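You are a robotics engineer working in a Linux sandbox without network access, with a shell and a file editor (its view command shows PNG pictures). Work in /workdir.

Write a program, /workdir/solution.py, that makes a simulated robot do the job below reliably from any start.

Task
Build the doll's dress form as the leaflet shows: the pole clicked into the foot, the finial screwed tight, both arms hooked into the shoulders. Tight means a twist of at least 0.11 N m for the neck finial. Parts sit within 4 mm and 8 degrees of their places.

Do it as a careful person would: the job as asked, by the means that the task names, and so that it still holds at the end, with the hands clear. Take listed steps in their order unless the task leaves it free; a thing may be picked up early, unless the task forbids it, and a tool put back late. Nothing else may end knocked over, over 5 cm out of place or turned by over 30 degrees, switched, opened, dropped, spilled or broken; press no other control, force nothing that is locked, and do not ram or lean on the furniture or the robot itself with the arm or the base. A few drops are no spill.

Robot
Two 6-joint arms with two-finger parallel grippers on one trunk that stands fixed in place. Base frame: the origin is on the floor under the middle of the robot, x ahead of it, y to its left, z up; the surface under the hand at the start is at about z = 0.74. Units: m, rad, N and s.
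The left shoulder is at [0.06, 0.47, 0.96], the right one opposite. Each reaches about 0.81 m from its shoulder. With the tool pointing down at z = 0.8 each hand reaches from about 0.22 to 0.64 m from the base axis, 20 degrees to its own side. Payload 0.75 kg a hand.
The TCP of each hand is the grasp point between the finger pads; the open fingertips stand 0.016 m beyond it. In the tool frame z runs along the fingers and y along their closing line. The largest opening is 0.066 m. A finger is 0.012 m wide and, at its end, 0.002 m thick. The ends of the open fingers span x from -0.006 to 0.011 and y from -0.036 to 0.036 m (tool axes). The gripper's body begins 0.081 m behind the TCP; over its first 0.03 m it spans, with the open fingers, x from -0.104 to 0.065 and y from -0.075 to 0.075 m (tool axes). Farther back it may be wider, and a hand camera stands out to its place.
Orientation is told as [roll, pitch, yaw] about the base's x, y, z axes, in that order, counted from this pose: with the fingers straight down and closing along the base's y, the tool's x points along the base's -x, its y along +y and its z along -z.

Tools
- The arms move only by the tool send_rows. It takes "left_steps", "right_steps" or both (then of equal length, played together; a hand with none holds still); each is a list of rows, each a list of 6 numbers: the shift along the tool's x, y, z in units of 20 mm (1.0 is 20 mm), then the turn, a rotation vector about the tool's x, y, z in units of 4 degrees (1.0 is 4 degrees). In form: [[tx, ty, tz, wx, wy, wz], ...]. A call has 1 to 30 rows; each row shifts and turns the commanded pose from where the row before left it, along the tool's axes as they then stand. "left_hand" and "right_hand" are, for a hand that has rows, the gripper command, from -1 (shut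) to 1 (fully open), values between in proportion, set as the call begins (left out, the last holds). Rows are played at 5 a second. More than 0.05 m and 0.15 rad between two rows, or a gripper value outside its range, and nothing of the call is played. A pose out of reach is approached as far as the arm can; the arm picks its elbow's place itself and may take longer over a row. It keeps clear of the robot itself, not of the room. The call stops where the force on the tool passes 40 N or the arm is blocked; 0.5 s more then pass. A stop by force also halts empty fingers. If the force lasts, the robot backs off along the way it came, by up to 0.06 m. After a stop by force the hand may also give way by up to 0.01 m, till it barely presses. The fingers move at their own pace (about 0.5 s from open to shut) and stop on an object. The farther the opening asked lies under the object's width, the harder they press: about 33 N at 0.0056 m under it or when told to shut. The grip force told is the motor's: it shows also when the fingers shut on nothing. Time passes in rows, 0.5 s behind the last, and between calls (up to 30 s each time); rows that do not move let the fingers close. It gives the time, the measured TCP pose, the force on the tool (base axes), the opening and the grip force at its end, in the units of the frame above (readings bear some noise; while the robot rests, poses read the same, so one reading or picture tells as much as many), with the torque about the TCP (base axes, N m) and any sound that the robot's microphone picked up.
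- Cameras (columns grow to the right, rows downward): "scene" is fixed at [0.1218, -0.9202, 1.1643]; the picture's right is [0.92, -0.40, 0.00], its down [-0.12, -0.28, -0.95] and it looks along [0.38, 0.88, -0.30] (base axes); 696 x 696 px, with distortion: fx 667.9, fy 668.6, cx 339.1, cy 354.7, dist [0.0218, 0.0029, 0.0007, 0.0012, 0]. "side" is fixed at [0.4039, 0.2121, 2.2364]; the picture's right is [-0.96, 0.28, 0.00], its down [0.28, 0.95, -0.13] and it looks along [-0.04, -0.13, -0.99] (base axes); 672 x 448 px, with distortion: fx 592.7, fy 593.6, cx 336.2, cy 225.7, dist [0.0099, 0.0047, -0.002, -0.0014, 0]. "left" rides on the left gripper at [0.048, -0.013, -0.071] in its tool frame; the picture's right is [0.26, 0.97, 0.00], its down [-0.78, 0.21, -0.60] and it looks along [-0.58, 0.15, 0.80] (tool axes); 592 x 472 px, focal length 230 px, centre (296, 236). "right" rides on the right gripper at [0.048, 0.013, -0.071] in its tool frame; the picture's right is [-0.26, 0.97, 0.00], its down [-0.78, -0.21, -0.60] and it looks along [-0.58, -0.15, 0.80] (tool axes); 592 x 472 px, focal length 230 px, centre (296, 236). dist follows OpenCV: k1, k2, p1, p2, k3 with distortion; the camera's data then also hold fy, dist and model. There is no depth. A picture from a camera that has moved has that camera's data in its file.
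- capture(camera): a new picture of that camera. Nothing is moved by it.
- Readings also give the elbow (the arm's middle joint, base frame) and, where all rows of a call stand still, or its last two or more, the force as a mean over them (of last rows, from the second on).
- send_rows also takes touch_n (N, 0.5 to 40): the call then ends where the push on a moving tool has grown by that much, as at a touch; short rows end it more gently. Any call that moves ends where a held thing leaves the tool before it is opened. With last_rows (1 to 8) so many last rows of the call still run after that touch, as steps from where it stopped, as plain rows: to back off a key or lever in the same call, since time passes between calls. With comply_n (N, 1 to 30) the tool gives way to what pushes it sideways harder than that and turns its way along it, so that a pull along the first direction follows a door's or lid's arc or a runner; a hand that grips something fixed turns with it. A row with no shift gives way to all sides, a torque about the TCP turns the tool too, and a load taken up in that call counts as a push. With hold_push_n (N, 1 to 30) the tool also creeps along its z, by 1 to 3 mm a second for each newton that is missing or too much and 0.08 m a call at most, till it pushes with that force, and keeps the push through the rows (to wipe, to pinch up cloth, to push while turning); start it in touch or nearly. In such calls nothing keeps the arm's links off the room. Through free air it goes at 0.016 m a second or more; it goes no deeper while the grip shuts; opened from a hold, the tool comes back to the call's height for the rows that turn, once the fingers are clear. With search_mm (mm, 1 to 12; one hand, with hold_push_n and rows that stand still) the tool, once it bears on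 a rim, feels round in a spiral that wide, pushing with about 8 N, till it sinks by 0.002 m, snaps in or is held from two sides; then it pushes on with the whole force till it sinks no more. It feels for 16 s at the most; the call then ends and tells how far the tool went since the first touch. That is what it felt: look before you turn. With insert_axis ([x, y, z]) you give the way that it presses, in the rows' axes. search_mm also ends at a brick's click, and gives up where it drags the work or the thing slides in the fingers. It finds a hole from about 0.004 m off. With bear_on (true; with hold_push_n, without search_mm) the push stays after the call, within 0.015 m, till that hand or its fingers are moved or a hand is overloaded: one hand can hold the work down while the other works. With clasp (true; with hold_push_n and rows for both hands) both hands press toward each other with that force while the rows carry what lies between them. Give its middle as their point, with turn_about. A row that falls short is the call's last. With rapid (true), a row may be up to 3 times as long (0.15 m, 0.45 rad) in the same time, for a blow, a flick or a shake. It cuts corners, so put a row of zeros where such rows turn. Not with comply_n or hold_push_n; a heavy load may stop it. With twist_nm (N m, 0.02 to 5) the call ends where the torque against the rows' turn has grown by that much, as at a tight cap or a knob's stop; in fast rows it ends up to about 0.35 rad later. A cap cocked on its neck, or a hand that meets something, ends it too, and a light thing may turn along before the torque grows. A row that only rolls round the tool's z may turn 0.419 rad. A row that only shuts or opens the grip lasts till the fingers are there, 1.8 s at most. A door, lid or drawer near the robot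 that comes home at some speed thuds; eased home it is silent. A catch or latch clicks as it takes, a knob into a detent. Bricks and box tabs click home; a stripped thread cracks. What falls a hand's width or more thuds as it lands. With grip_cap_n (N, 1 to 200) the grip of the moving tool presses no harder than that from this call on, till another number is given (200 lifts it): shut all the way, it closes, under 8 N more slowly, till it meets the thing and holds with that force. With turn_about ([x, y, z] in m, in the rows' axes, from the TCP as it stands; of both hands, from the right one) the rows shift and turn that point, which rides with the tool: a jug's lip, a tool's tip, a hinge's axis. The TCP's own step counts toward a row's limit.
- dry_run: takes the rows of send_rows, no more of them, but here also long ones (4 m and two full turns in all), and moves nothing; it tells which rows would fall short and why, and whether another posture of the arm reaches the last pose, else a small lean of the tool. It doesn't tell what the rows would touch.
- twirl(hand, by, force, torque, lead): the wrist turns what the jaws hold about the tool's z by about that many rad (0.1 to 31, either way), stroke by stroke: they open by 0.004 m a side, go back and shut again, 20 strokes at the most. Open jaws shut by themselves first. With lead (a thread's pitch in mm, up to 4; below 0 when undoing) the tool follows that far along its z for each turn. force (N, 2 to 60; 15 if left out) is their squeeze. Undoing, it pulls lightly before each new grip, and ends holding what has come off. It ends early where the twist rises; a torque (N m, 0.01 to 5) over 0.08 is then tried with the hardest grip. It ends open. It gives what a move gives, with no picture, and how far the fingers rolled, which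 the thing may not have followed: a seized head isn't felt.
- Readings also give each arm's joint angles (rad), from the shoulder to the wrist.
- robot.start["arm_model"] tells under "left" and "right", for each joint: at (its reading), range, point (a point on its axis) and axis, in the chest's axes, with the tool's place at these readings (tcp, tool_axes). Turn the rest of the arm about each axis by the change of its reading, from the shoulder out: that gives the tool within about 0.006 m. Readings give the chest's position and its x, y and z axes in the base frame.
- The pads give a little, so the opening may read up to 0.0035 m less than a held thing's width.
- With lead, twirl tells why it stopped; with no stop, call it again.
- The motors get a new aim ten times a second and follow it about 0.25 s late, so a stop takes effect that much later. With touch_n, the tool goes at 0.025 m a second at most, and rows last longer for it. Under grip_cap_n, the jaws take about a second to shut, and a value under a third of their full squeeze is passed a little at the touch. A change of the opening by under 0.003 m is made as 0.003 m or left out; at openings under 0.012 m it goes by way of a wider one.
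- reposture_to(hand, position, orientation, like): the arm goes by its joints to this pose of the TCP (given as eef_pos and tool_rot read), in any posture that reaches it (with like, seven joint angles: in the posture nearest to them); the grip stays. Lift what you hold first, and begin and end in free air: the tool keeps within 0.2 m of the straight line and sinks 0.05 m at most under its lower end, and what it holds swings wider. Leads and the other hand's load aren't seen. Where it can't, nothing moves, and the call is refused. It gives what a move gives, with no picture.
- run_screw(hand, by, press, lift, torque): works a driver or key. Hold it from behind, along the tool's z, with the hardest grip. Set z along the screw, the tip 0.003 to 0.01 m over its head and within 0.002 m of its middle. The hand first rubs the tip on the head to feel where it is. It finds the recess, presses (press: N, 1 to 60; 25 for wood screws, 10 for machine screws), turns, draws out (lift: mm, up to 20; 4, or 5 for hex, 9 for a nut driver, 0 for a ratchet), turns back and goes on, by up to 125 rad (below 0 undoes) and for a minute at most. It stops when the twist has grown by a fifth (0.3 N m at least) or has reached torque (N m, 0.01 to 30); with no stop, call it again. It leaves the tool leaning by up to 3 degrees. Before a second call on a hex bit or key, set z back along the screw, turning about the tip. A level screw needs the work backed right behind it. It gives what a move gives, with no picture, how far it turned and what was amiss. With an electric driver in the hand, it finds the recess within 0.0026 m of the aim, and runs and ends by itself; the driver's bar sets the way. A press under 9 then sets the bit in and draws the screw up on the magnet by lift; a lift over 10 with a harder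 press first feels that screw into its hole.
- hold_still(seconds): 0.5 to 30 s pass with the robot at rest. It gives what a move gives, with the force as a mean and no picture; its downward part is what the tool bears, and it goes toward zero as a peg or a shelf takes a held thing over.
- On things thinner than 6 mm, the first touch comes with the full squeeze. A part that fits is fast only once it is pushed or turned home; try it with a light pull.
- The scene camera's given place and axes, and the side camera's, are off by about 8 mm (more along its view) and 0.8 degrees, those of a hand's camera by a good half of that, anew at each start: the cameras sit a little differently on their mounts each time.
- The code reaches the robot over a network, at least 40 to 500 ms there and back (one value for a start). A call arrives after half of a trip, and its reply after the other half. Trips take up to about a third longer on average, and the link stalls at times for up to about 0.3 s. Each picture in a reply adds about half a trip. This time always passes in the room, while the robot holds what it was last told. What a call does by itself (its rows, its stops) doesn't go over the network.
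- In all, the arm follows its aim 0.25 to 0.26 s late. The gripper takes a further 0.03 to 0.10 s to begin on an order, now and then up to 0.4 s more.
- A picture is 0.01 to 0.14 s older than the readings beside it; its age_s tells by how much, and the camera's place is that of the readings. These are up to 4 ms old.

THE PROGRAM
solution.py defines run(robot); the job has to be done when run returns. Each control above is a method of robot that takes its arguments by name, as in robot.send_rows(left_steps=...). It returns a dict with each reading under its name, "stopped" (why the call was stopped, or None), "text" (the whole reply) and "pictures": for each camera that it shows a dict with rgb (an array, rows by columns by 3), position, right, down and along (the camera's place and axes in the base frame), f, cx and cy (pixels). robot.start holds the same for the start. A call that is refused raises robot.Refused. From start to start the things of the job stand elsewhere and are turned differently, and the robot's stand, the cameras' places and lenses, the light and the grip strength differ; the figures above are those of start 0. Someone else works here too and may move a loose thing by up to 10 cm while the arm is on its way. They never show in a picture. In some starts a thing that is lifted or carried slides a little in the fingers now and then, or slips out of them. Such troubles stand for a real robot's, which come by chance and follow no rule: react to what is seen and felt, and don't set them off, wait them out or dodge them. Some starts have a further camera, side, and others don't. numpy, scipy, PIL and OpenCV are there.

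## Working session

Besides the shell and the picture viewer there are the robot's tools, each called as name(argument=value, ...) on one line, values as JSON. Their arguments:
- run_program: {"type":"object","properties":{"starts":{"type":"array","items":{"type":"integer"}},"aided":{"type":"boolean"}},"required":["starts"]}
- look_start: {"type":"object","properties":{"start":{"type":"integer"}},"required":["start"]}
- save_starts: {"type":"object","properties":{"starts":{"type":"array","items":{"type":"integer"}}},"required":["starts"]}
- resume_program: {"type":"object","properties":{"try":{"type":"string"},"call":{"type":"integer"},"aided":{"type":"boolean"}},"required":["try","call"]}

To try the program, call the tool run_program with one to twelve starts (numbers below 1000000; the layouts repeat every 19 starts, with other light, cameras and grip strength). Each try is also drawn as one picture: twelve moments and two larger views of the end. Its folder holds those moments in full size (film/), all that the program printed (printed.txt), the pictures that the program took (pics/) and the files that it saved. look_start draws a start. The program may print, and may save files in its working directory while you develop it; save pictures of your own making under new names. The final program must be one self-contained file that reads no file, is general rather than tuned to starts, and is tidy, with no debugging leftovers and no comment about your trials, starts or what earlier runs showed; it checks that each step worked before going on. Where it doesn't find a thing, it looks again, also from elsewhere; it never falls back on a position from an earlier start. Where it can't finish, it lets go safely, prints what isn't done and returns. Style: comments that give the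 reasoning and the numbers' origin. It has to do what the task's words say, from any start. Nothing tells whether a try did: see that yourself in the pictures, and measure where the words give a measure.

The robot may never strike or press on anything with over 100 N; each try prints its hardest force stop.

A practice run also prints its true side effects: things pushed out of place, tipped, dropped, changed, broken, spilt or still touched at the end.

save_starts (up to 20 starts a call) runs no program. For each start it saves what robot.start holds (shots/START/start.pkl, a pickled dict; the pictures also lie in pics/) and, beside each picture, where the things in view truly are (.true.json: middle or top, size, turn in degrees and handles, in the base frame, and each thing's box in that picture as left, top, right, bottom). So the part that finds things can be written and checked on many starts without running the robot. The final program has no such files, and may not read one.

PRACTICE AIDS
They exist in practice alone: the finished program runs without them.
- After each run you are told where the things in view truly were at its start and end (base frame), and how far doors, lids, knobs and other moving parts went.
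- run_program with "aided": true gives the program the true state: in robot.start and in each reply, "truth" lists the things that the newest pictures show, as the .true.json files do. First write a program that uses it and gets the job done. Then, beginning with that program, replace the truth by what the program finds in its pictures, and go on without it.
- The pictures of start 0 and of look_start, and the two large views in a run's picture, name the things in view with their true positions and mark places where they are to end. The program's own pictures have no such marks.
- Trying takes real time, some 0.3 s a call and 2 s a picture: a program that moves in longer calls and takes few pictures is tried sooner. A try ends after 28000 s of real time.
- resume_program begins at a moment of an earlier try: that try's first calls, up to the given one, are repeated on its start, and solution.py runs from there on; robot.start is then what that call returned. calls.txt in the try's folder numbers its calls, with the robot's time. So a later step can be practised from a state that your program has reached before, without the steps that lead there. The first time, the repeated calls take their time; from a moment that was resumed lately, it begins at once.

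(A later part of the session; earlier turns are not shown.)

View /workdir/pics/m_scene1.png

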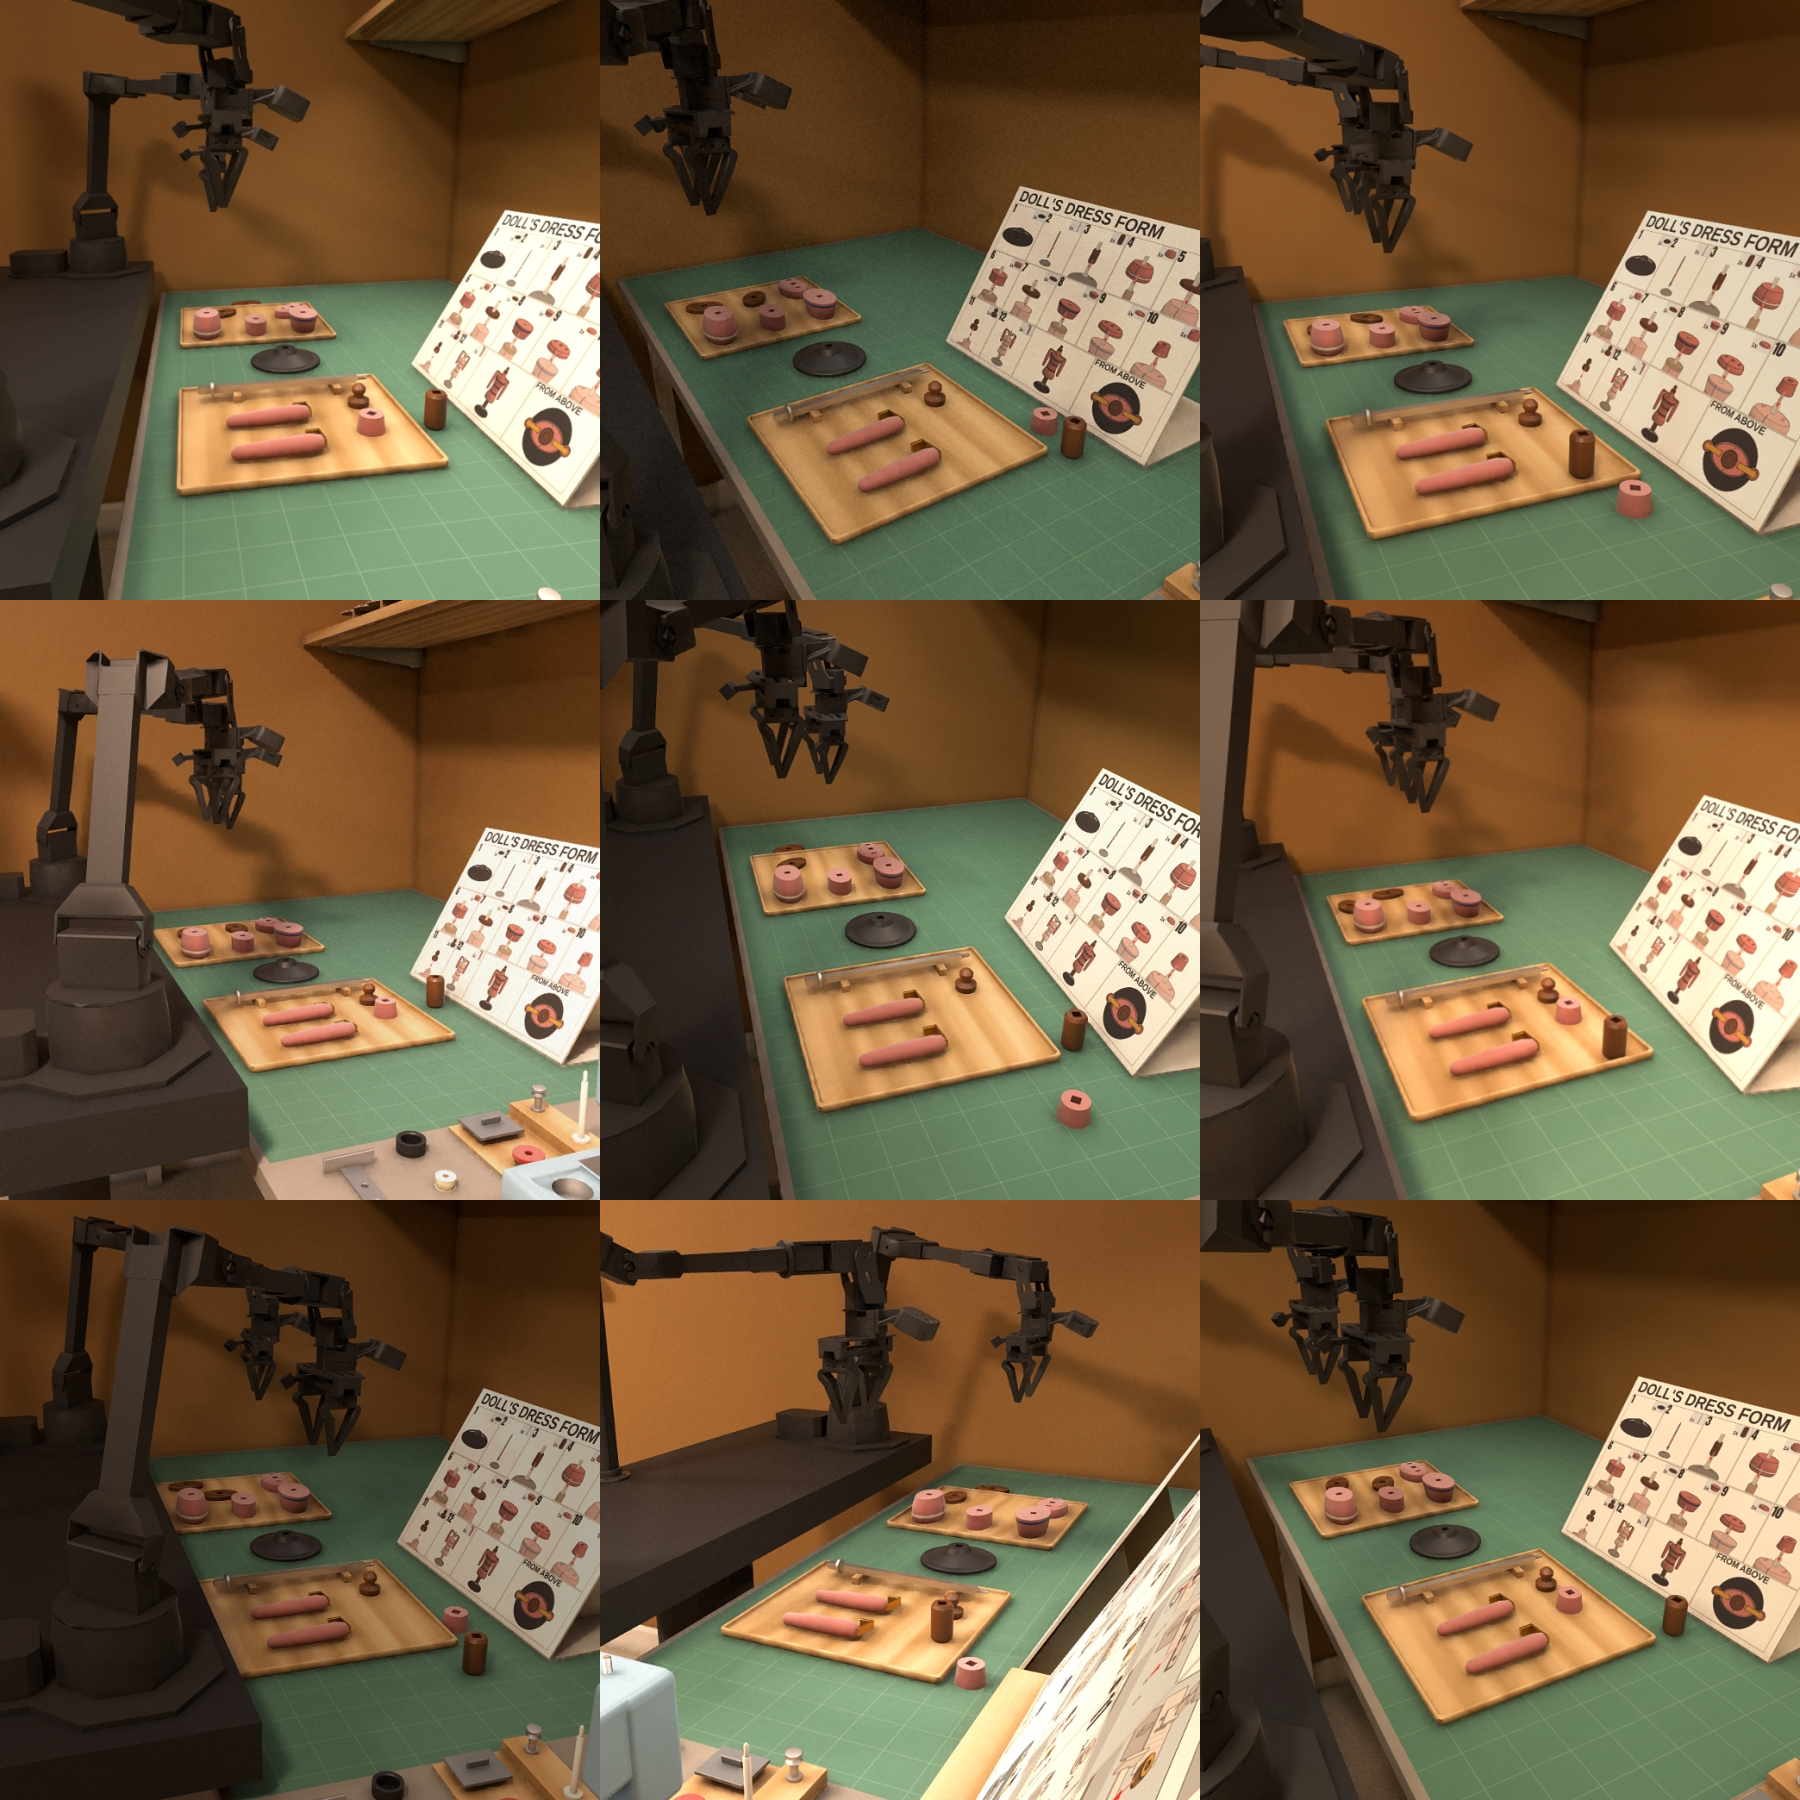

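```bash
cd /workdir; cat > dev/truths.py <<'E'
import json,glob,pickle
ab={'dress form foot':'foot','form block tray':'Btray','form fittings tray':'Ftray','hip block':'hip','neck block':'neck','neck finial':'fin','padded arm':'arm','pole sleeve':'slv','shoulder block':'sho','square pole':'pole','waist block':'wst','waist disc':'disc','chest block':'chest','leaflet':'leaf'}
for s in range(9,19):
    T={}
    for c in ['scene','side','left','right']:
        try: d=json.load(open(f'shots/{s}/pics/000_{c}.true.json'))
        except: continue
        for t in d['things']:
            T[(t['name'],tuple(t['centre']))]=t
    d=pickle.load(open(f'shots/{s}/start.pkl','rb'))
    print('==',s,len(d['pictures']),'scene',d['pictures']['scene']['position'].round(2))
    print('; '.join(f"{ab.get(n,n)} {c[0]:.3f},{c[1]:.3f},{t['foot_top_z'][0]:.3f} {t['yaw']:.0f}" for (n,c),t in sorted(T.items())))
E
python3 dev/truths.py
```

```text
== 9 4 scene [ 0.11 -0.86  1.23]
chest 0.550,0.195,0.745 -90; foot 0.480,0.010,0.740 -90; Btray 0.450,0.260,0.740 -90; Ftray 0.450,-0.240,0.740 -90; hip 0.350,0.195,0.745 -90; neck 0.550,-0.260,0.745 -90; fin 0.550,-0.200,0.745 -90; arm 0.415,-0.308,0.735 -90; arm 0.415,-0.223,0.735 -90; slv 0.642,-0.368,0.740 12; sho 0.550,0.330,0.745 -90; pole 0.452,-0.140,0.750 -90; wst 0.450,0.195,0.745 -90; disc 0.383,0.344,0.745 -115; disc 0.470,0.305,0.745 65
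== 10 4 scene [-0.29 -0.57  1.31]
chest 0.450,0.295,0.745 -90; foot 0.380,0.110,0.740 -90; Btray 0.350,0.360,0.740 -90; Ftray 0.350,-0.140,0.740 -90; hip 0.250,0.295,0.745 -90; neck 0.527,-0.175,0.740 25; fin 0.450,-0.100,0.745 -90; arm 0.315,-0.208,0.735 -90; arm 0.315,-0.123,0.735 -90; slv 0.470,-0.212,0.745 -73; sho 0.450,0.430,0.745 -90; pole 0.352,-0.040,0.750 -90; wst 0.350,0.295,0.745 -90; disc 0.250,0.430,0.745 -90; disc 0.367,0.403,0.745 -163
== 11 4 scene [ 0.03 -1.13  1.24]
chest 0.500,0.295,0.745 -90; foot 0.430,0.110,0.740 -90; Btray 0.400,0.360,0.740 -90; Ftray 0.400,-0.140,0.740 -90; hip 0.300,0.295,0.745 -90; neck 0.579,-0.186,0.740 144; fin 0.500,-0.100,0.745 -90; arm 0.365,-0.208,0.735 -90; arm 0.365,-0.123,0.735 -90; slv 0.529,-0.322,0.740 122; sho 0.500,0.430,0.745 -90; pole 0.402,-0.040,0.750 -90; wst 0.400,0.295,0.745 -90; disc 0.285,0.412,0.745 -107; disc 0.396,0.468,0.745 -2
== 12 4 scene [ 0.19 -0.91  1.23]
chest 0.500,0.195,0.745 -90; foot 0.430,0.010,0.740 -90; Btray 0.400,0.260,0.740 -90; Ftray 0.400,-0.240,0.740 -90; hip 0.300,0.195,0.745 -90; neck 0.584,-0.285,0.740 117; fin 0.500,-0.200,0.745 -90; arm 0.365,-0.307,0.735 -90; arm 0.365,-0.222,0.735 -90; slv 0.512,-0.423,0.740 -93; sho 0.500,0.330,0.745 -90; pole 0.402,-0.140,0.750 -90; wst 0.400,0.195,0.745 -90; disc 0.321,0.315,0.745 42; disc 0.400,0.330,0.745 -90
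== 13 4 scene [ 0.11 -0.82  1.16]
chest 0.600,0.245,0.745 -90; foot 0.530,0.060,0.740 -90; Btray 0.500,0.310,0.740 -90; Ftray 0.500,-0.190,0.740 -90; hip 0.400,0.245,0.745 -90; neck 0.618,-0.223,0.745 88; fin 0.600,-0.150,0.745 -90; arm 0.465,-0.257,0.735 -90; arm 0.465,-0.172,0.735 -90; slv 0.639,-0.387,0.740 135; sho 0.601,0.396,0.745 -93; pole 0.502,-0.090,0.750 -90; wst 0.500,0.245,0.745 -90; disc 0.444,0.385,0.745 -98; disc 0.521,0.408,0.745 89
== 14 4 scene [ 0.29 -0.92  1.25]
chest 0.498,0.206,0.745 -88; foot 0.430,0.010,0.740 -90; Btray 0.396,0.268,0.740 -88; Ftray 0.400,-0.240,0.740 -90; hip 0.298,0.200,0.745 -88; neck 0.597,-0.336,0.740 90; fin 0.500,-0.200,0.745 -90; arm 0.365,-0.308,0.735 -90; arm 0.365,-0.223,0.735 -90; slv 0.546,-0.410,0.740 -170; sho 0.494,0.341,0.745 -88; pole 0.402,-0.140,0.750 -90; wst 0.398,0.203,0.745 -88; disc 0.310,0.348,0.745 58; disc 0.406,0.322,0.745 45
== 15 4 scene [ 0.29 -0.84  1.2 ]
chest 0.600,0.195,0.745 -90; foot 0.530,0.010,0.740 -90; Btray 0.500,0.260,0.740 -90; Ftray 0.500,-0.240,0.740 -90; hip 0.400,0.195,0.745 -90; neck 0.600,-0.260,0.745 -90; fin 0.600,-0.200,0.745 -90; arm 0.465,-0.307,0.735 -90; arm 0.465,-0.222,0.735 -90; slv 0.635,-0.325,0.745 -120; sho 0.600,0.330,0.745 -90; pole 0.502,-0.140,0.750 -90; wst 0.500,0.195,0.745 -90; disc 0.478,0.338,0.745 -34; disc 0.539,0.431,0.740 -159
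== 16 4 scene [ 0.18 -1.28  1.19]
chest 0.500,0.195,0.745 -90; foot 0.430,0.010,0.740 -90; Btray 0.400,0.260,0.740 -90; Ftray 0.400,-0.240,0.740 -90; hip 0.300,0.195,0.745 -90; neck 0.500,-0.260,0.745 -90; fin 0.500,-0.200,0.745 -90; arm 0.365,-0.308,0.735 -90; arm 0.365,-0.223,0.735 -90; slv 0.574,-0.283,0.740 157; sho 0.500,0.330,0.745 -90; pole 0.402,-0.140,0.750 -90; wst 0.400,0.195,0.745 -90; disc 0.371,0.337,0.745 -21; disc 0.415,0.432,0.740 -36
== 17 4 scene [-0.31 -1.49  1.55]
chest 0.500,0.195,0.745 -90; foot 0.430,0.010,0.740 -90; Btray 0.400,0.260,0.740 -90; Ftray 0.400,-0.240,0.740 -90; hip 0.300,0.195,0.745 -90; leaf 0.700,-0.248,0.740 -89; neck 0.498,-0.468,0.740 -77; fin 0.500,-0.200,0.745 -90; arm 0.365,-0.307,0.735 -90; arm 0.365,-0.222,0.735 -90; slv 0.535,-0.340,0.745 -74; sho 0.500,0.330,0.745 -90; pole 0.402,-0.140,0.750 -90; wst 0.400,0.195,0.745 -90; disc 0.313,0.328,0.745 -36; disc 0.400,0.330,0.745 -90
== 18 4 scene [ 0.26 -0.86  1.28]
chest 0.500,0.245,0.745 -90; foot 0.430,0.060,0.740 -90; Btray 0.400,0.310,0.740 -90; Ftray 0.400,-0.190,0.740 -90; hip 0.300,0.245,0.745 -90; neck 0.520,-0.228,0.745 10; fin 0.500,-0.150,0.745 -90; arm 0.365,-0.258,0.735 -90; arm 0.365,-0.173,0.735 -90; slv 0.588,-0.205,0.740 -163; sho 0.500,0.380,0.745 -90; pole 0.402,-0.090,0.750 -90; wst 0.400,0.245,0.745 -90; disc 0.300,0.380,0.745 -90; disc 0.376,0.409,0.745 51
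```

look_start(start=3)

```text
time_s: 0.0
left_eef_pos: [0.36, 0.2127, 1.0017]
left_tool_rot: [0.007, 0.009, -0.001]
left_force: [-0.3, 0.6, 0.4]
left_torque: [0.0, 0.01, 0.02]
left_finger_gap: 0.0659
left_grip_force: 0.0
left_joint angles: [0.709, 0.141, 0.0, 1.588, 0.0, 1.424, 0.707]
left_elbow: [0.137, 0.404, 1.2489]
right_eef_pos: [0.3404, -0.0958, 0.9889]
right_tool_rot: [-0.011, 0.007, 0.002]
right_force: [0.9, -0.8, 0.4]
right_torque: [0.0, -0.01, 0.04]
right_finger_gap: 0.0659
right_grip_force: 0.0
right_joint angles: [0.927, 0.398, 0.0, 1.255, 0.0, 1.501, 0.925]
right_elbow: [0.163, -0.333, 1.2131]
chest position: [0.0, -0.0, 0.96]
chest axes: [[1.0, 0.0, 0.0], [0.0, 1.0, 0.0], [0.0, 0.0, 1.0]]
pictures: runs/002_start3/pics/000_scene.png, runs/002_start3/pics/000_right.png, runs/002_start3/pics/000_left.png, runs/002_start3/pics/000_side.png
```

```bash
cd /workdir; python3 -c "
import cv2
for s in (3,6):
  im=cv2.imread(f'shots/{s}/pics/000_scene.png')
  c=im[230:620,400:696]
  cv2.imwrite(f'pics/leaf{s}.png',cv2.resize(c,None,fx=4,fy=4,interpolation=cv2.INTER_CUBIC))
im=cv2.imread(f'shots/3/pics/000_scene.png')
cv2.imwrite(f'pics/parts3.png',cv2.resize(im[340:630,90:560],None,fx=3.5,fy=3.5,interpolation=cv2.INTER_CUBIC))
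"
```

```text
(no output)
```

View /workdir/pics/leaf3.png

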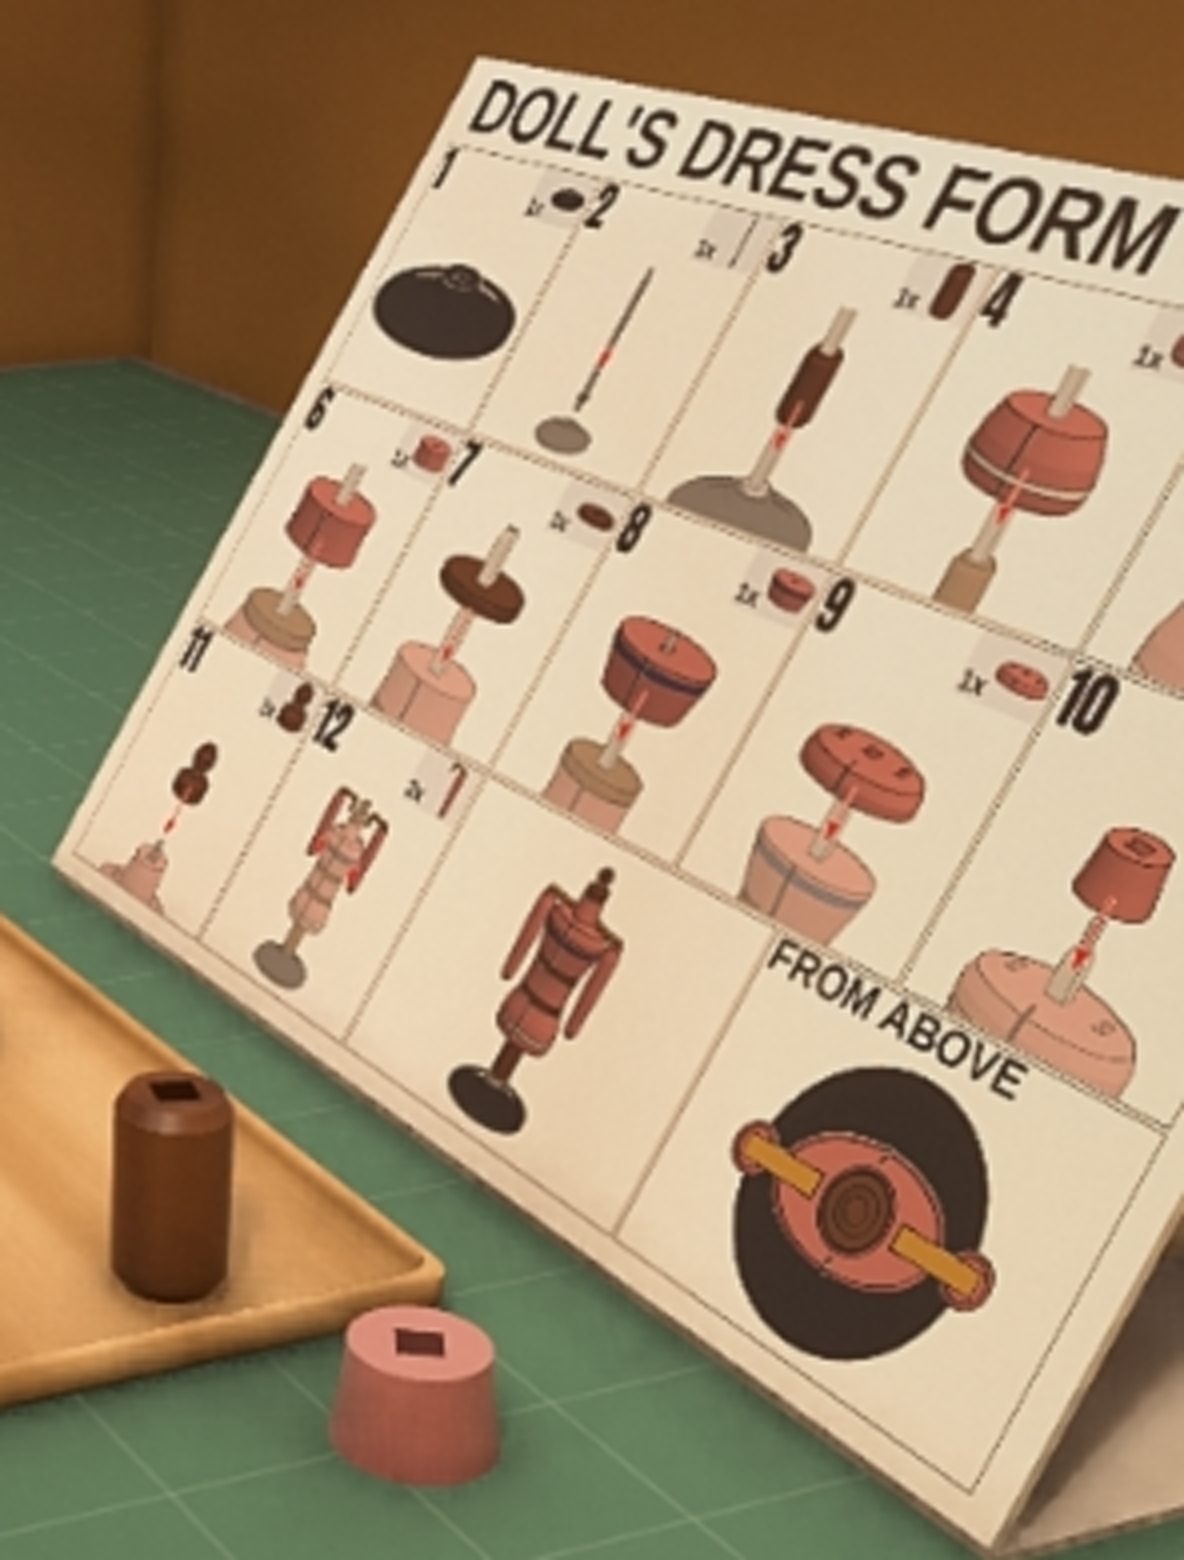

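View /workdir/pics/parts3.png

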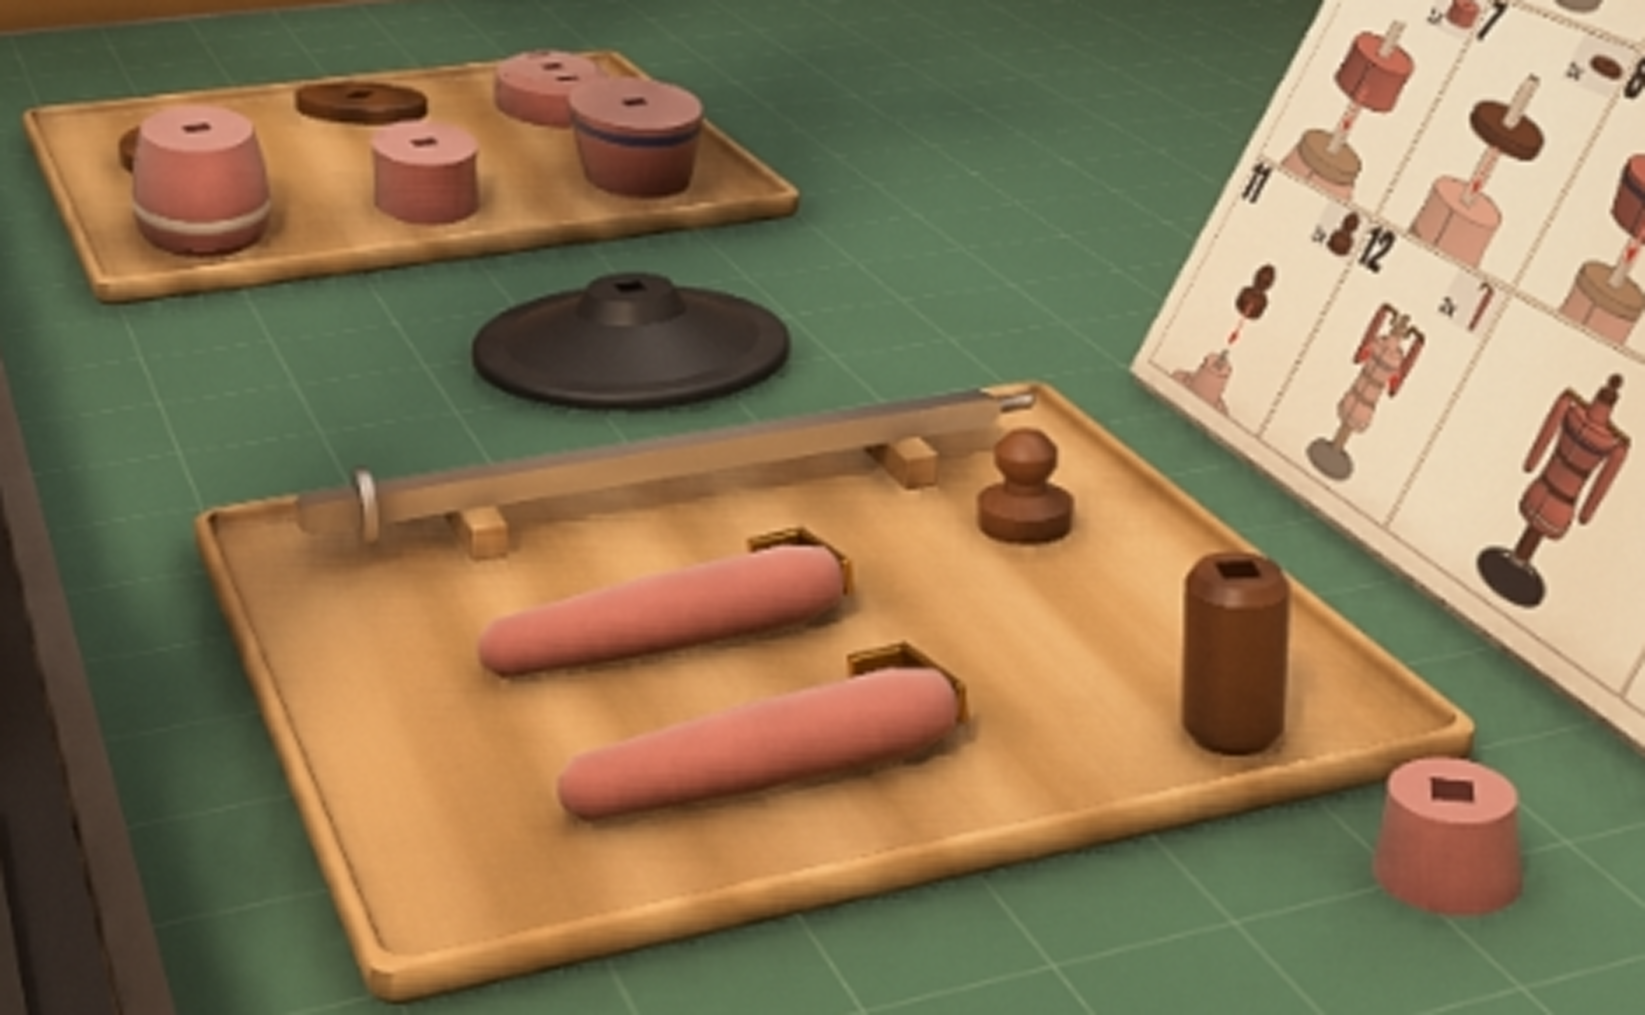

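```bash
cd /workdir
cat > dev/kin.py <<'E'
import numpy as np
from scipy.spatial.transform import Rotation as Rot
R0=np.diag([-1.,1.,-1.])
def rpy2R(r): return Rot.from_euler('xyz',r).as_matrix()@R0
def R2rpy(R): return Rot.from_matrix(R@R0).as_euler('xyz')
def rv(v): return Rot.from_rotvec(v).as_matrix()
def logR(R): return Rot.from_matrix(R).as_rotvec()
def aim(az,tilt,roll=0.):
    """tool frame: fingers down, tipped by tilt toward azimuth az (deg)"""
    return rv([0,0,np.radians(az)])@rv([0,-np.radians(tilt),0])@R0@rv([0,0,np.radians(roll)])
E
cat > solution.py <<'E'
import sys,os,pickle,time
import numpy as np
print(os.getcwd(), os.listdir('.'), os.path.exists('/workdir/dev/kin.py'))
def run(robot):
    print([m for m in dir(robot) if not m.startswith('_')])
    t=time.time()
    r=robot.send_rows(right_steps=[[0,0,0,0,0,0]])
    print(time.time()-t); print(r['text']); print(r.keys(), list(r.get('pictures',{})))
    for k in range(3):
        t=time.time()
        r=robot.send_rows(right_steps=[[0,0,0,0,0,0]]); print(r['time_s'],r['right_eef_pos'],r['right_tool_rot'],time.time()-t)
    r=robot.send_rows(right_steps=[[-1,0,1,0,0,0]]*4); print(r['text'])
    for d in (0.025,)*8+(-0.025,)*12:
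        r=robot.send_rows(right_steps=[[d,0,0,0,0,0]]); print(d,r['time_s'],r['right_eef_pos'],r['right_tool_rot'],r['right_force'],r['right_joint angles'])
    t=time.time()
    r=robot.capture(camera='right'); print(time.time()-t); print(r['text']); print(r.keys(), list(r.get('pictures',{})))
    r=robot.dry_run(right_steps=[[0,10,0,0,0,0]]*3); print(r['text'], r.keys())
    r=robot.hold_still(seconds=0.5); print(r['text'])
E
```

```text
(no output)
```

run_program(starts=[0], aided=true)

```text
start 0: the program ran to its end; ended at 25 s after 28 calls; force stops 0; side effects: none; picture: runs/003_start0/film.png
truly, at the start (base frame, m): dress form foot middle [0.43, 0.06, 0.754], turned -90.0 degrees; pole sleeve middle [0.524, -0.291, 0.77], turned 80.0 degrees; hip block middle [0.3, 0.245, 0.768], turned -90.0 degrees; waist disc middle [0.3, 0.38, 0.749], turned -90.0 degrees; waist block middle [0.4, 0.245, 0.759], turned -90.0 degrees; waist disc middle [0.421, 0.375, 0.749], turned -115.0 degrees; chest block middle [0.5, 0.245, 0.763], turned -90.0 degrees; shoulder block middle [0.5, 0.38, 0.755], turned -90.0 degrees; neck block middle [0.5, -0.21, 0.757], turned -90.0 degrees; padded arm middle [0.365, -0.173, 0.753], turned -90.0 degrees; padded arm middle [0.365, -0.258, 0.753], turned -90.0 degrees; square pole middle [0.402, -0.09, 0.762], turned -90.0 degrees; neck finial middle [0.5, -0.15, 0.761], turned -90.0 degrees; form block tray middle [0.4, 0.31, 0.746], turned -90.0 degrees; form fittings tray middle [0.4, -0.19, 0.748], turned -90.0 degrees
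truly, at the end (base frame, m): dress form foot middle [0.43, 0.06, 0.754], turned -90.0 degrees; pole sleeve middle [0.524, -0.291, 0.77], turned 80.0 degrees; hip block middle [0.3, 0.245, 0.768], turned -90.0 degrees; waist disc middle [0.3, 0.38, 0.749], turned -90.0 degrees; waist block middle [0.4, 0.245, 0.759], turned -90.0 degrees; waist disc middle [0.421, 0.375, 0.749], turned -115.0 degrees; chest block middle [0.5, 0.245, 0.763], turned -90.0 degrees; shoulder block middle [0.5, 0.38, 0.755], turned -90.0 degrees; neck block middle [0.5, -0.21, 0.757], turned -90.0 degrees; padded arm middle [0.365, -0.173, 0.753], turned -90.0 degrees; padded arm middle [0.365, -0.258, 0.753], turned -90.0 degrees; square pole middle [0.402, -0.09, 0.762], turned -90.0 degrees; neck finial middle [0.5, -0.15, 0.761], turned -90.0 degrees; form fittings tray middle [0.4, -0.19, 0.748], turned -90.0 degrees; form block tray middle [0.4, 0.31, 0.746], turned -90.0 degrees; leaflet middle [0.73, -0.265, 0.873], turned -83.0 degrees
25 14.4 [0.4121, -0.1151, 0.96] [-0.007, 0.004, 0.002] [0.7, 1.1, 3.0] [0.791, 0.531, 0.0, 1.138, -0.002, 1.484, 0.787]
-0.025 15.3 [0.4121, -0.1151, 0.9598] [-0.007, 0.005, 0.002] [0.8, 0.3, 3.2] [0.791, 0.531, 0.0, 1.138, -0.002, 1.482, 0.787]
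-0.025 16.2 [0.4121, -0.115, 0.9598] [-0.007, 0.005, 0.002] [-4.6, -4.4, -0.3] [0.791, 0.531, 0.0, 1.138, -0.002, 1.482, 0.787]
-0.025 17.1 [0.4121, -0.115, 0.9598] [-0.007, 0.004, 0.002] [-4.5, -4.5, 0.4] [0.791, 0.531, 0.0, 1.138, -0.002, 1.482, 0.787]
-0.025 18.1 [0.4122, -0.115, 0.9598] [-0.007, 0.004, 0.002] [-4.7, -4.2, -0.3] [0.791, 0.531, 0.0, 1.138, -0.002, 1.482, 0.787]
-0.025 19.0 [0.4128, -0.1146, 0.9602] [-0.005, 0.004, 0.002] [-14.3, -13.8, -4.2] [0.791, 0.531, 0.0, 1.134, -0.002, 1.482, 0.787]
-0.025 19.9 [0.413, -0.1144, 0.9605] [-0.005, 0.002, 0.002] [-13.8, -12.5, -4.3] [0.791, 0.531, 0.0, 1.133, -0.002, 1.482, 0.787]
-0.025 20.8 [0.4131, -0.1144, 0.9606] [-0.005, 0.002, 0.002] [-12.1, -11.3, -4.5] [0.789, 0.532, 0.0, 1.133, -0.002, 1.484, 0.787]
-0.025 21.7 [0.4138, -0.1146, 0.9613] [-0.003, 0.0, 0.0] [-14.7, -15.1, -5.0] [0.787, 0.532, 0.0, 1.131, -0.002, 1.484, 0.787]
-0.025 22.6 [0.414, -0.1145, 0.9614] [-0.003, 0.0, 0.0] [-13.8, -13.4, -4.4] [0.787, 0.532, 0.0, 1.129, -0.002, 1.484, 0.787]
-0.025 23.5 [0.4141, -0.1144, 0.9615] [-0.003, 0.0, 0.0] [-14.0, -14.7, -4.9] [0.787, 0.532, 0.0, 1.129, -0.002, 1.484, 0.787]
0.8759040832519531
taken
dict_keys(['stopped', 'text', 'taken', 'truth', 'pictures']) ['right']
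right hand would fall short: row 1, 2, 3 (row 1: the arm is stretched; short by 0.111 m and 0.0 rad; no clear posture reaches the last pose from here) dict_keys(['stopped', 'text', 'right hand would fall short', 'truth', 'pictures'])
time_s: 25.2
left_eef_pos: [0.4136, 0.2188, 0.9761]
left_tool_rot: [0.009, 0.01, 0.0]
left_force: [2.9, -1.1, 1.1]
left_mean force: [2.34, -1.49, 1.09]
left_torque: [0.05, 0.18, -0.05]
left_finger_gap: 0.0659
left_grip_force: 0.1
left_joint angles: [0.618, 0.286, 0.0, 1.47, -0.002, 1.4, 0.618]
left_elbow: [0.1759, 0.388, 1.2309]
right_eef_pos: [0.4145, -0.1145, 0.9612]
right_tool_rot: [-0.003, 0.0, 0.0]
right_force: [-15.0, -15.3, -3.6]
right_mean force: [-14.59, -13.58, -4.35]
right_torque: [0.26, -0.29, 0.0]
right_finger_gap: 0.0659
right_grip_force: 0.0
right_joint angles: [0.787, 0.534, 0.0, 1.127, -0.002, 1.484, 0.787]
right_elbow: [0.2039, -0.3259, 1.1882]
chest position: [-0.0, 0.0, 0.96]
chest axes: [[1.0, 0.0, 0.0], [0.0, 1.0, 0.0], [0.0, 0.0, 1.0]]
```

```bash
cd /workdir; ls -R runs/003_start0 | head -40; cut -c1-600 runs/003_start0/printed.txt | head -75; head -8 runs/003_start0/calls.txt
```

```text
runs/003_start0:
calls.txt
film
film.png
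pics
printed.txt
solution.py

runs/003_start0/film:
00_0s.png
01_0s.png
02_5s.png
03_5s.png
04_11s.png
05_11s.png
06_16s.png
07_16s.png
08_22s.png
09_22s.png
10_25s.png
11_25s.png

runs/003_start0/pics:
000_left.json
000_left.png
000_right.json
000_right.png
000_scene.json
000_scene.png
000_side.json
000_side.png
030_right.json
030_right.png
/workdir/runs/003_start0 ['.link', 'solution.py', 'printed.txt', 'pics'] True
['Refused', 'start']
0.564800500869751
time_s: 0.9
left_eef_pos: [0.4135, 0.2185, 0.9767]
left_tool_rot: [0.007, 0.012, 0.0]
left_force: [-3.5, 0.0, -2.4]
left_mean force: [-2.27, 0.82, -1.53]
left_torque: [-0.11, -0.28, 0.02]
left_finger_gap: 0.0659
left_grip_force: 0.0
left_joint angles: [0.618, 0.286, 0.0, 1.468, 0.002, 1.403, 0.616]
left_elbow: [0.1759, 0.388, 1.2309]
right_eef_pos: [0.3353, -0.1144, 1.038]
right_tool_rot: [-0.012, 0.005, 0.002]
right_force: [-3.5, -5.4, -3.1]
right_mean force: [-3.31, -4.39, -3.5]
right_torque: [0.34, -0.17, 0.03]
right_finger_gap: 0.0659
right_grip_force: 0.1
right_joint angles: [0.913, 0.326, 0.0, 1.203, -0.002, 1.627, 0.911]
right_elbow: [0.153, -0.349, 1.2249]
right joints allow a turn about the tool's z of: [2.094, -3.84]
chest position: [-0.0, 0.0, 0.96]
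chest axes: [[1.0, 0.0, 0.0], [0.0, 1.0, 0.0], [0.0, 0.0, 1.0]]
dict_keys(['stopped', 'text', 'time_s', 'left_eef_pos', 'left_tool_rot', 'left_force', 'left_mean force', 'left_torque', 'left_finger_gap', 'left_grip_force', 'left_joint angles', 'left_elbow', 'right_eef_pos', 'right_tool_rot', 'right_force', 'right_mean force', 'right_torque', 'right_finger_gap', 'right_grip_force', 'right_joint angles', 'right_elbow', "right joints allow a turn about the tool's z of", 'chest position', 'chest axes', 'truth', 'pictures']) []
1.8 [0.3353, -0.1143, 1.0381] [-0.012, 0.005, 0.002] 0.5494675636291504
2.7 [0.3353, -0.1143, 1.0381] [-0.012, 0.005, 0.002] 0.5386505126953125
3.6 [0.3353, -0.1142, 1.0382] [-0.012, 0.005, 0.002] 0.5857267379760742
time_s: 5.2
left_eef_pos: [0.4136, 0.2187, 0.9769]
left_tool_rot: [0.007, 0.012, 0.0]
left_force: [-1.9, 0.4, -0.4]
left_torque: [-0.07, -0.24, 0.03]
left_finger_gap: 0.0659
left_grip_force: 0.0
left_joint angles: [0.616, 0.286, 0.0, 1.466, 0.002, 1.403, 0.616]
left_elbow: [0.1759, 0.388, 1.2309]
right_eef_pos: [0.4111, -0.1162, 0.961]
right_tool_rot: [-0.012, 0.007, 0.0]
right_force: [-12.7, -12.1, -2.7]
right_torque: [-0.28, 0.28, 0.01]
right_finger_gap: 0.0659
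right_grip_force: 0.1
right_joint angles: [0.791, 0.529, 0.0, 1.138, -0.002, 1.491, 0.789]
right_elbow: [0.2031, -0.3261, 1.1888]
right joints allow a turn about the tool's z of: [2.269, -3.84]
chest position: [-0.0, 0.0, 0.96]
chest axes: [[1.0, 0.0, 0.0], [0.0, 1.0, 0.0], [0.0, 0.0, 1.0]]
0.025 6.2 [0.413, -0.1159, 0.9611] [-0.007, 0.004, 0.0] [-6.7, -7.6, 0.5] [0.787, 0.529, 0.0, 1.136, -0.002, 1.485, 0.787]
0.025 7.1 [0.413, -0.1158, 0.961] [-0.007, 0.004, 0.0] [-5.8, -6.3, 1.0] [0.787, 0.529, 0.0, 1.136, -0.002, 1.485, 0.787]
0.025 8.0 [0.4131, -0.1157, 0.961] [-0.007, 0.004, 0.0] [-5.0, -5.8, 0.5] [0.789, 0.529, 0.0, 1.136, -0.002, 1.485, 0.787]
0.025 8.9 [0.4131, -0.1156, 0.9609] [-0.007, 0.004, 0.0] [-5.3, -5.3, 0.1] [0.789, 0.529, 0.0, 1.136, -0.002, 1.484, 0.787]
0.025 9.8 [0.4129, -0.1154, 0.9608] [-0.007, 0.004, 0.002] [2.8, 1.0, 3.9] [0.789, 0.529, 0.0, 1.136, -0.002, 1.484, 0.787]
0.025 10.7 [0.4126, -0.1156, 0.9606] [-0.007, 0.004, 0.002] [1.7, 0.7, 3.4] [0.789, 0.529, 0.0, 1.136, -0.002, 1.484, 0.787]
0.025 11.6 [0.4124, -0.1154, 0.9604] [-0.007, 0.004, 0.002] [2.3, 1.4, 3.0] [0.789, 0.531, 0.0, 1.136, -0.002, 1.484, 0.787]
0.025 12.6 [0.4123, -0.1154, 0.9602] [-0.007, 0.004, 0.002] [2.0, 1.6, 3.4] [0.789, 0.531, 0.0, 1.138, -0.002, 1.484, 0.787]
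-0.025 13.5 [0.4122, -0.1152, 0.9601] [-0.007, 0.004, 0.002] [1.1, 2.0, 2.3] [0.789, 0.531, 0.0, 1.138, -0.002, 1.484, 0.787]
-0.025 14.4 [0.4121, -0.1151, 0.96] [-0.007, 0.004, 0.002] [0.7, 1.1, 3.0] [0.791, 0.531, 0.0, 1.138, -0.002, 1.484, 0.787]
-0.025 15.3 [0.4121, -0.1151, 0.9598] [-0.007, 0.005, 0.002] [0.8, 0.3, 3.2] [0.791, 0.531, 0.0, 1.138, -0.002, 1.482, 0.787]
-0.025 16.2 [0.4121, -0.115, 0.9598] [-0.007, 0.005, 0.002] [-4.6, -4.4, -0.3] [0.791, 0.531, 0.0, 1.138, -0.002, 1.482, 0.787]
-0.025 17.1 [0.4121, -0.115, 0.9598] [-0.007, 0.004, 0.002] [-4.5, -4.5, 0.4] [0.791, 0.531, 0.0, 1.138, -0.002, 1.482, 0.787]
-0.025 18.1 [0.4122, -0.115, 0.9598] [-0.007, 0.004, 0.002] [-4.7, -4.2, -0.3] [0.791, 0.531, 0.0, 1.138, -0.002, 1.482, 0.787]
-0.025 19.0 [0.4128, -0.1146, 0.9602] [-0.005, 0.004, 0.002] [-14.3, -13.8, -4.2] [0.791, 0.531, 0.0, 1.134, -0.002, 1.482, 0.787]
-0.025 19.9 [0.413, -0.1144, 0.9605] [-0.005, 0.002, 0.002] [-13.8, -12.5, -4.3] [0.791, 0.531, 0.0, 1.133, -0.002, 1.482, 0.787]
-0.025 20.8 [0.4131, -0.1144, 0.9606] [-0.005, 0.002, 0.002] [-12.1, -11.3, -4.5] [0.789, 0.532, 0.0, 1.133, -0.002, 1.484, 0.787]
-0.025 21.7 [0.4138, -0.1146, 0.9613] [-0.003, 0.0, 0.0] [-14.7, -15.1, -5.0] [0.787, 0.532, 0.0, 1.131, -0.002, 1.484, 0.787]
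-0.025 22.6 [0.414, -0.1145, 0.9614] [-0.003, 0.0, 0.0] [-13.8, -13.4, -4.4] [0.787, 0.532, 0.0, 1.129, -0.002, 1.484, 0.787]
-0.025 23.5 [0.4141, -0.1144, 0.9615] [-0.003, 0.0, 0.0] [-14.0, -14.7, -4.9] [0.787, 0.532, 0.0, 1.129, -0.002, 1.484, 0.787]
0.8759040832519531
taken
dict_keys(['stopped', 'text', 'taken', 'truth', 'pictures']) ['right']
right hand would fall short: row 1, 2, 3 (row 1: the arm is stretched; short by 0.111 m and 0.0 rad; no clear posture reaches the last pose from here) dict_keys(['stopped', 'text', 'right hand would fall short', 'truth', 'pictures'])
time_s: 25.2
left_eef_pos: [0.4136, 0.2188, 0.9761]
1 0.9 s send_rows
2 1.8 s send_rows
3 2.7 s send_rows
4 3.6 s send_rows
5 5.2 s send_rows
6 6.2 s send_rows
7 7.1 s send_rows
8 8.0 s send_rows
```

```bash
cd /workdir; cat >> dev/kin.py <<'E'

J=[0,1,3,4,5,6]
class Chain:
    def __init__(s,m,chest=(0,0,0.96)):
        s.at=np.array(m['at'])[J]; s.rng=np.array(m['range'])[J]
        s.pt=np.array(m['point'])[J]+chest; s.ax=np.array(m['axis'],float)[J]
        s.ax/=np.linalg.norm(s.ax,axis=1)[:,None]
        s.tcp=np.array(m['tcp'])+chest
        U,_,V=np.linalg.svd(np.array(m['tool_axes']).T); s.R=U@V
    def fk(s,q,full=False):
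        R=np.eye(3);t=np.zeros(3);P=[];A=[]
        for i in range(6):
            P.append(R@s.pt[i]+t);A.append(R@s.ax[i])
            Q=rv(s.ax[i]*(q[i]-s.at[i]))
            t=t+R@(s.pt[i]-Q@s.pt[i]);R=R@Q
        p=R@s.tcp+t
        if full: return p,R@s.R,np.array(P),np.array(A)
        return p,R@s.R
    def jac(s,q):
        p,R,P,A=s.fk(q,True)
        return np.vstack([np.cross(A,p-P).T,A.T])
    def ik(s,p,R,q0,n=30):
        q=np.array(q0,float)
        for _ in range(n):
            p1,R1,P,A=s.fk(q,True)
            e=np.r_[p-p1,logR(R@R1.T)]
            if np.abs(e).max()<1e-6: break
            Jm=np.vstack([np.cross(A,p1-P).T,A.T])
            d=np.linalg.solve(Jm.T@Jm+1e-6*np.eye(6),Jm.T@e)
            q+=d*min(1,0.4/np.abs(d).max())
        return q,np.abs(e).max()
E
cat > dev/bot.py <<'E'
import numpy as np,pickle,json
from kin import *
class Bot:
    def __init__(s,robot,model=None):
        s.r=robot; s.last=robot.start; s.log=[]; s.shots=[]
        am=robot.start.get('arm_model') or model
        s.ch={h:Chain(am[h],np.array(robot.start['chest position'])) for h in('left','right')}
        s.cmd={h:s.pose(h) for h in('left','right')}
    def pose(s,h): return np.array(s.last[h+'_eef_pos']),rpy2R(s.last[h+'_tool_rot'])
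    def q(s,h): return np.array(s.last[h+'_joint angles'])[J]
    def note(s,r,**k):
        s.last=r; s.log.append(dict({a:b for a,b in r.items() if a not in('pictures',)},cmd=dict(s.cmd),**k))
        if r['stopped']: print('STOP',r['stopped'])
    def rows(s,h,poses):
        p,R=s.cmd[h];out=[]
        for p1,R1 in poses:
            out.append([*(R.T@(p1-p)/0.02),*(logR(R.T@R1)/np.radians(4))]);p,R=p1,R1
        s.cmd[h]=(p,R)
        return [[float(x) for x in r] for r in out]
    def line(s,h,p,R,step=0.03,turn=0.12,frm=None):
        p0,R0_=frm or s.cmd[h];p=np.array(p,float);w=logR(R@R0_.T)
        n=int(max(1,np.ceil(np.linalg.norm(p-p0)/step),np.ceil(np.linalg.norm(w)/turn)))
        return [(p0+(p-p0)*k/n,rv(w*k/n)@R0_) for k in range(1,n+1)]
    def play(s,h,poses,**k):
        for i in range(0,len(poses),30):
            r=s.r.send_rows(**{h+'_steps':s.rows(h,poses[i:i+30])},**k); s.note(r,hand=h)
            if r['stopped']: s.cmd[h]=s.pose(h); break
        return r
    def go(s,h,p,R,step=0.03,**k): return s.play(h,s.line(h,p,R,step),**k)
    def shot(s,c,tag=''):
        r=s.r.capture(camera=c); p=dict(r['pictures'][c],cam=c,tag=tag,read={a:b for a,b in s.last.items() if a not in('pictures','truth')},truth=r.get('truth'),cmd=dict(s.cmd),n=len(s.log))
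        s.shots.append(p); return p
    def save(s): pickle.dump(dict(log=s.log,shots=s.shots,start=s.r.start),open('log.pkl','wb'))
E
cat > solution.py <<'E'
import sys; sys.path.insert(0,'/workdir/dev')
from bot import *
def run(robot):
    b=Bot(robot)
    def look(h,p,az,tilt,tag,roll=0,also=()):
        b.go(h,p,aim(az,tilt,roll)); print(tag,p,b.last[h+'_eef_pos'],np.degrees(logR(b.pose(h)[1]@b.cmd[h][1].T)).round(1),b.q(h), b.last['text'].split('\n')[-1] if b.last['stopped'] else '')
        b.shot(h,tag)
        for c in also: b.shot(c,tag)
    look('right',[0.36,-0.10,0.90],0,-15,'ptop0')
    look('right',[0.33,-0.09,0.81],0,-15,'collar',also=['scene'])
    look('right',[0.33,-0.09,0.85],0,-15,'collar')
    look('right',[0.49,-0.11,0.83],45,15,'stud')
    look('right',[0.50,-0.15,0.82],0,10,'fin')
    look('right',[0.49,-0.21,0.81],0,0,'neck')
    look('right',[0.49,-0.21,0.86],0,-10,'neck')
    look('right',[0.52,-0.29,0.84],0,-10,'sleeve')
    look('right',[0.41,-0.25,0.85],0,-15,'arm')
    look('right',[0.41,-0.25,0.80],0,-15,'arm')
    look('right',[0.41,-0.16,0.80],90,0,'arm')
    look('right',[0.41,-0.25,0.92],0,0,'arm')
    look('right',[0.40,-0.15,0.92],90,45,'tilt',also=['scene','side'])
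    look('right',[0.40,-0.15,0.92],90,90,'tilt',also=['scene','side'])
    look('right',[0.40,-0.25,0.95],0,90,'tilt',also=['scene','side'])
    look('right',[0.30,-0.3,1.0],0,0,'park')
    look('left',[0.42,0.07,0.81],-50,0,'foot')
    look('left',[0.42,0.07,0.88],-50,0,'foot')
    look('left',[0.32,0.245,0.88],-90,-15,'hip')
    look('left',[0.30,0.245,0.83],-90,-15,'hip')
    look('left',[0.40,0.245,0.82],-90,-15,'waist')
    look('left',[0.50,0.245,0.82],-90,-15,'chest')
    look('left',[0.50,0.38,0.81],0,-15,'shoulder')
    look('left',[0.50,0.38,0.80],-90,-15,'shoulder')
    look('left',[0.42,0.375,0.80],-90,-15,'disc')
    look('left',[0.42,0.32,0.92],0,-20,'all')
    b.save()
E
```

```text
(no output)
```

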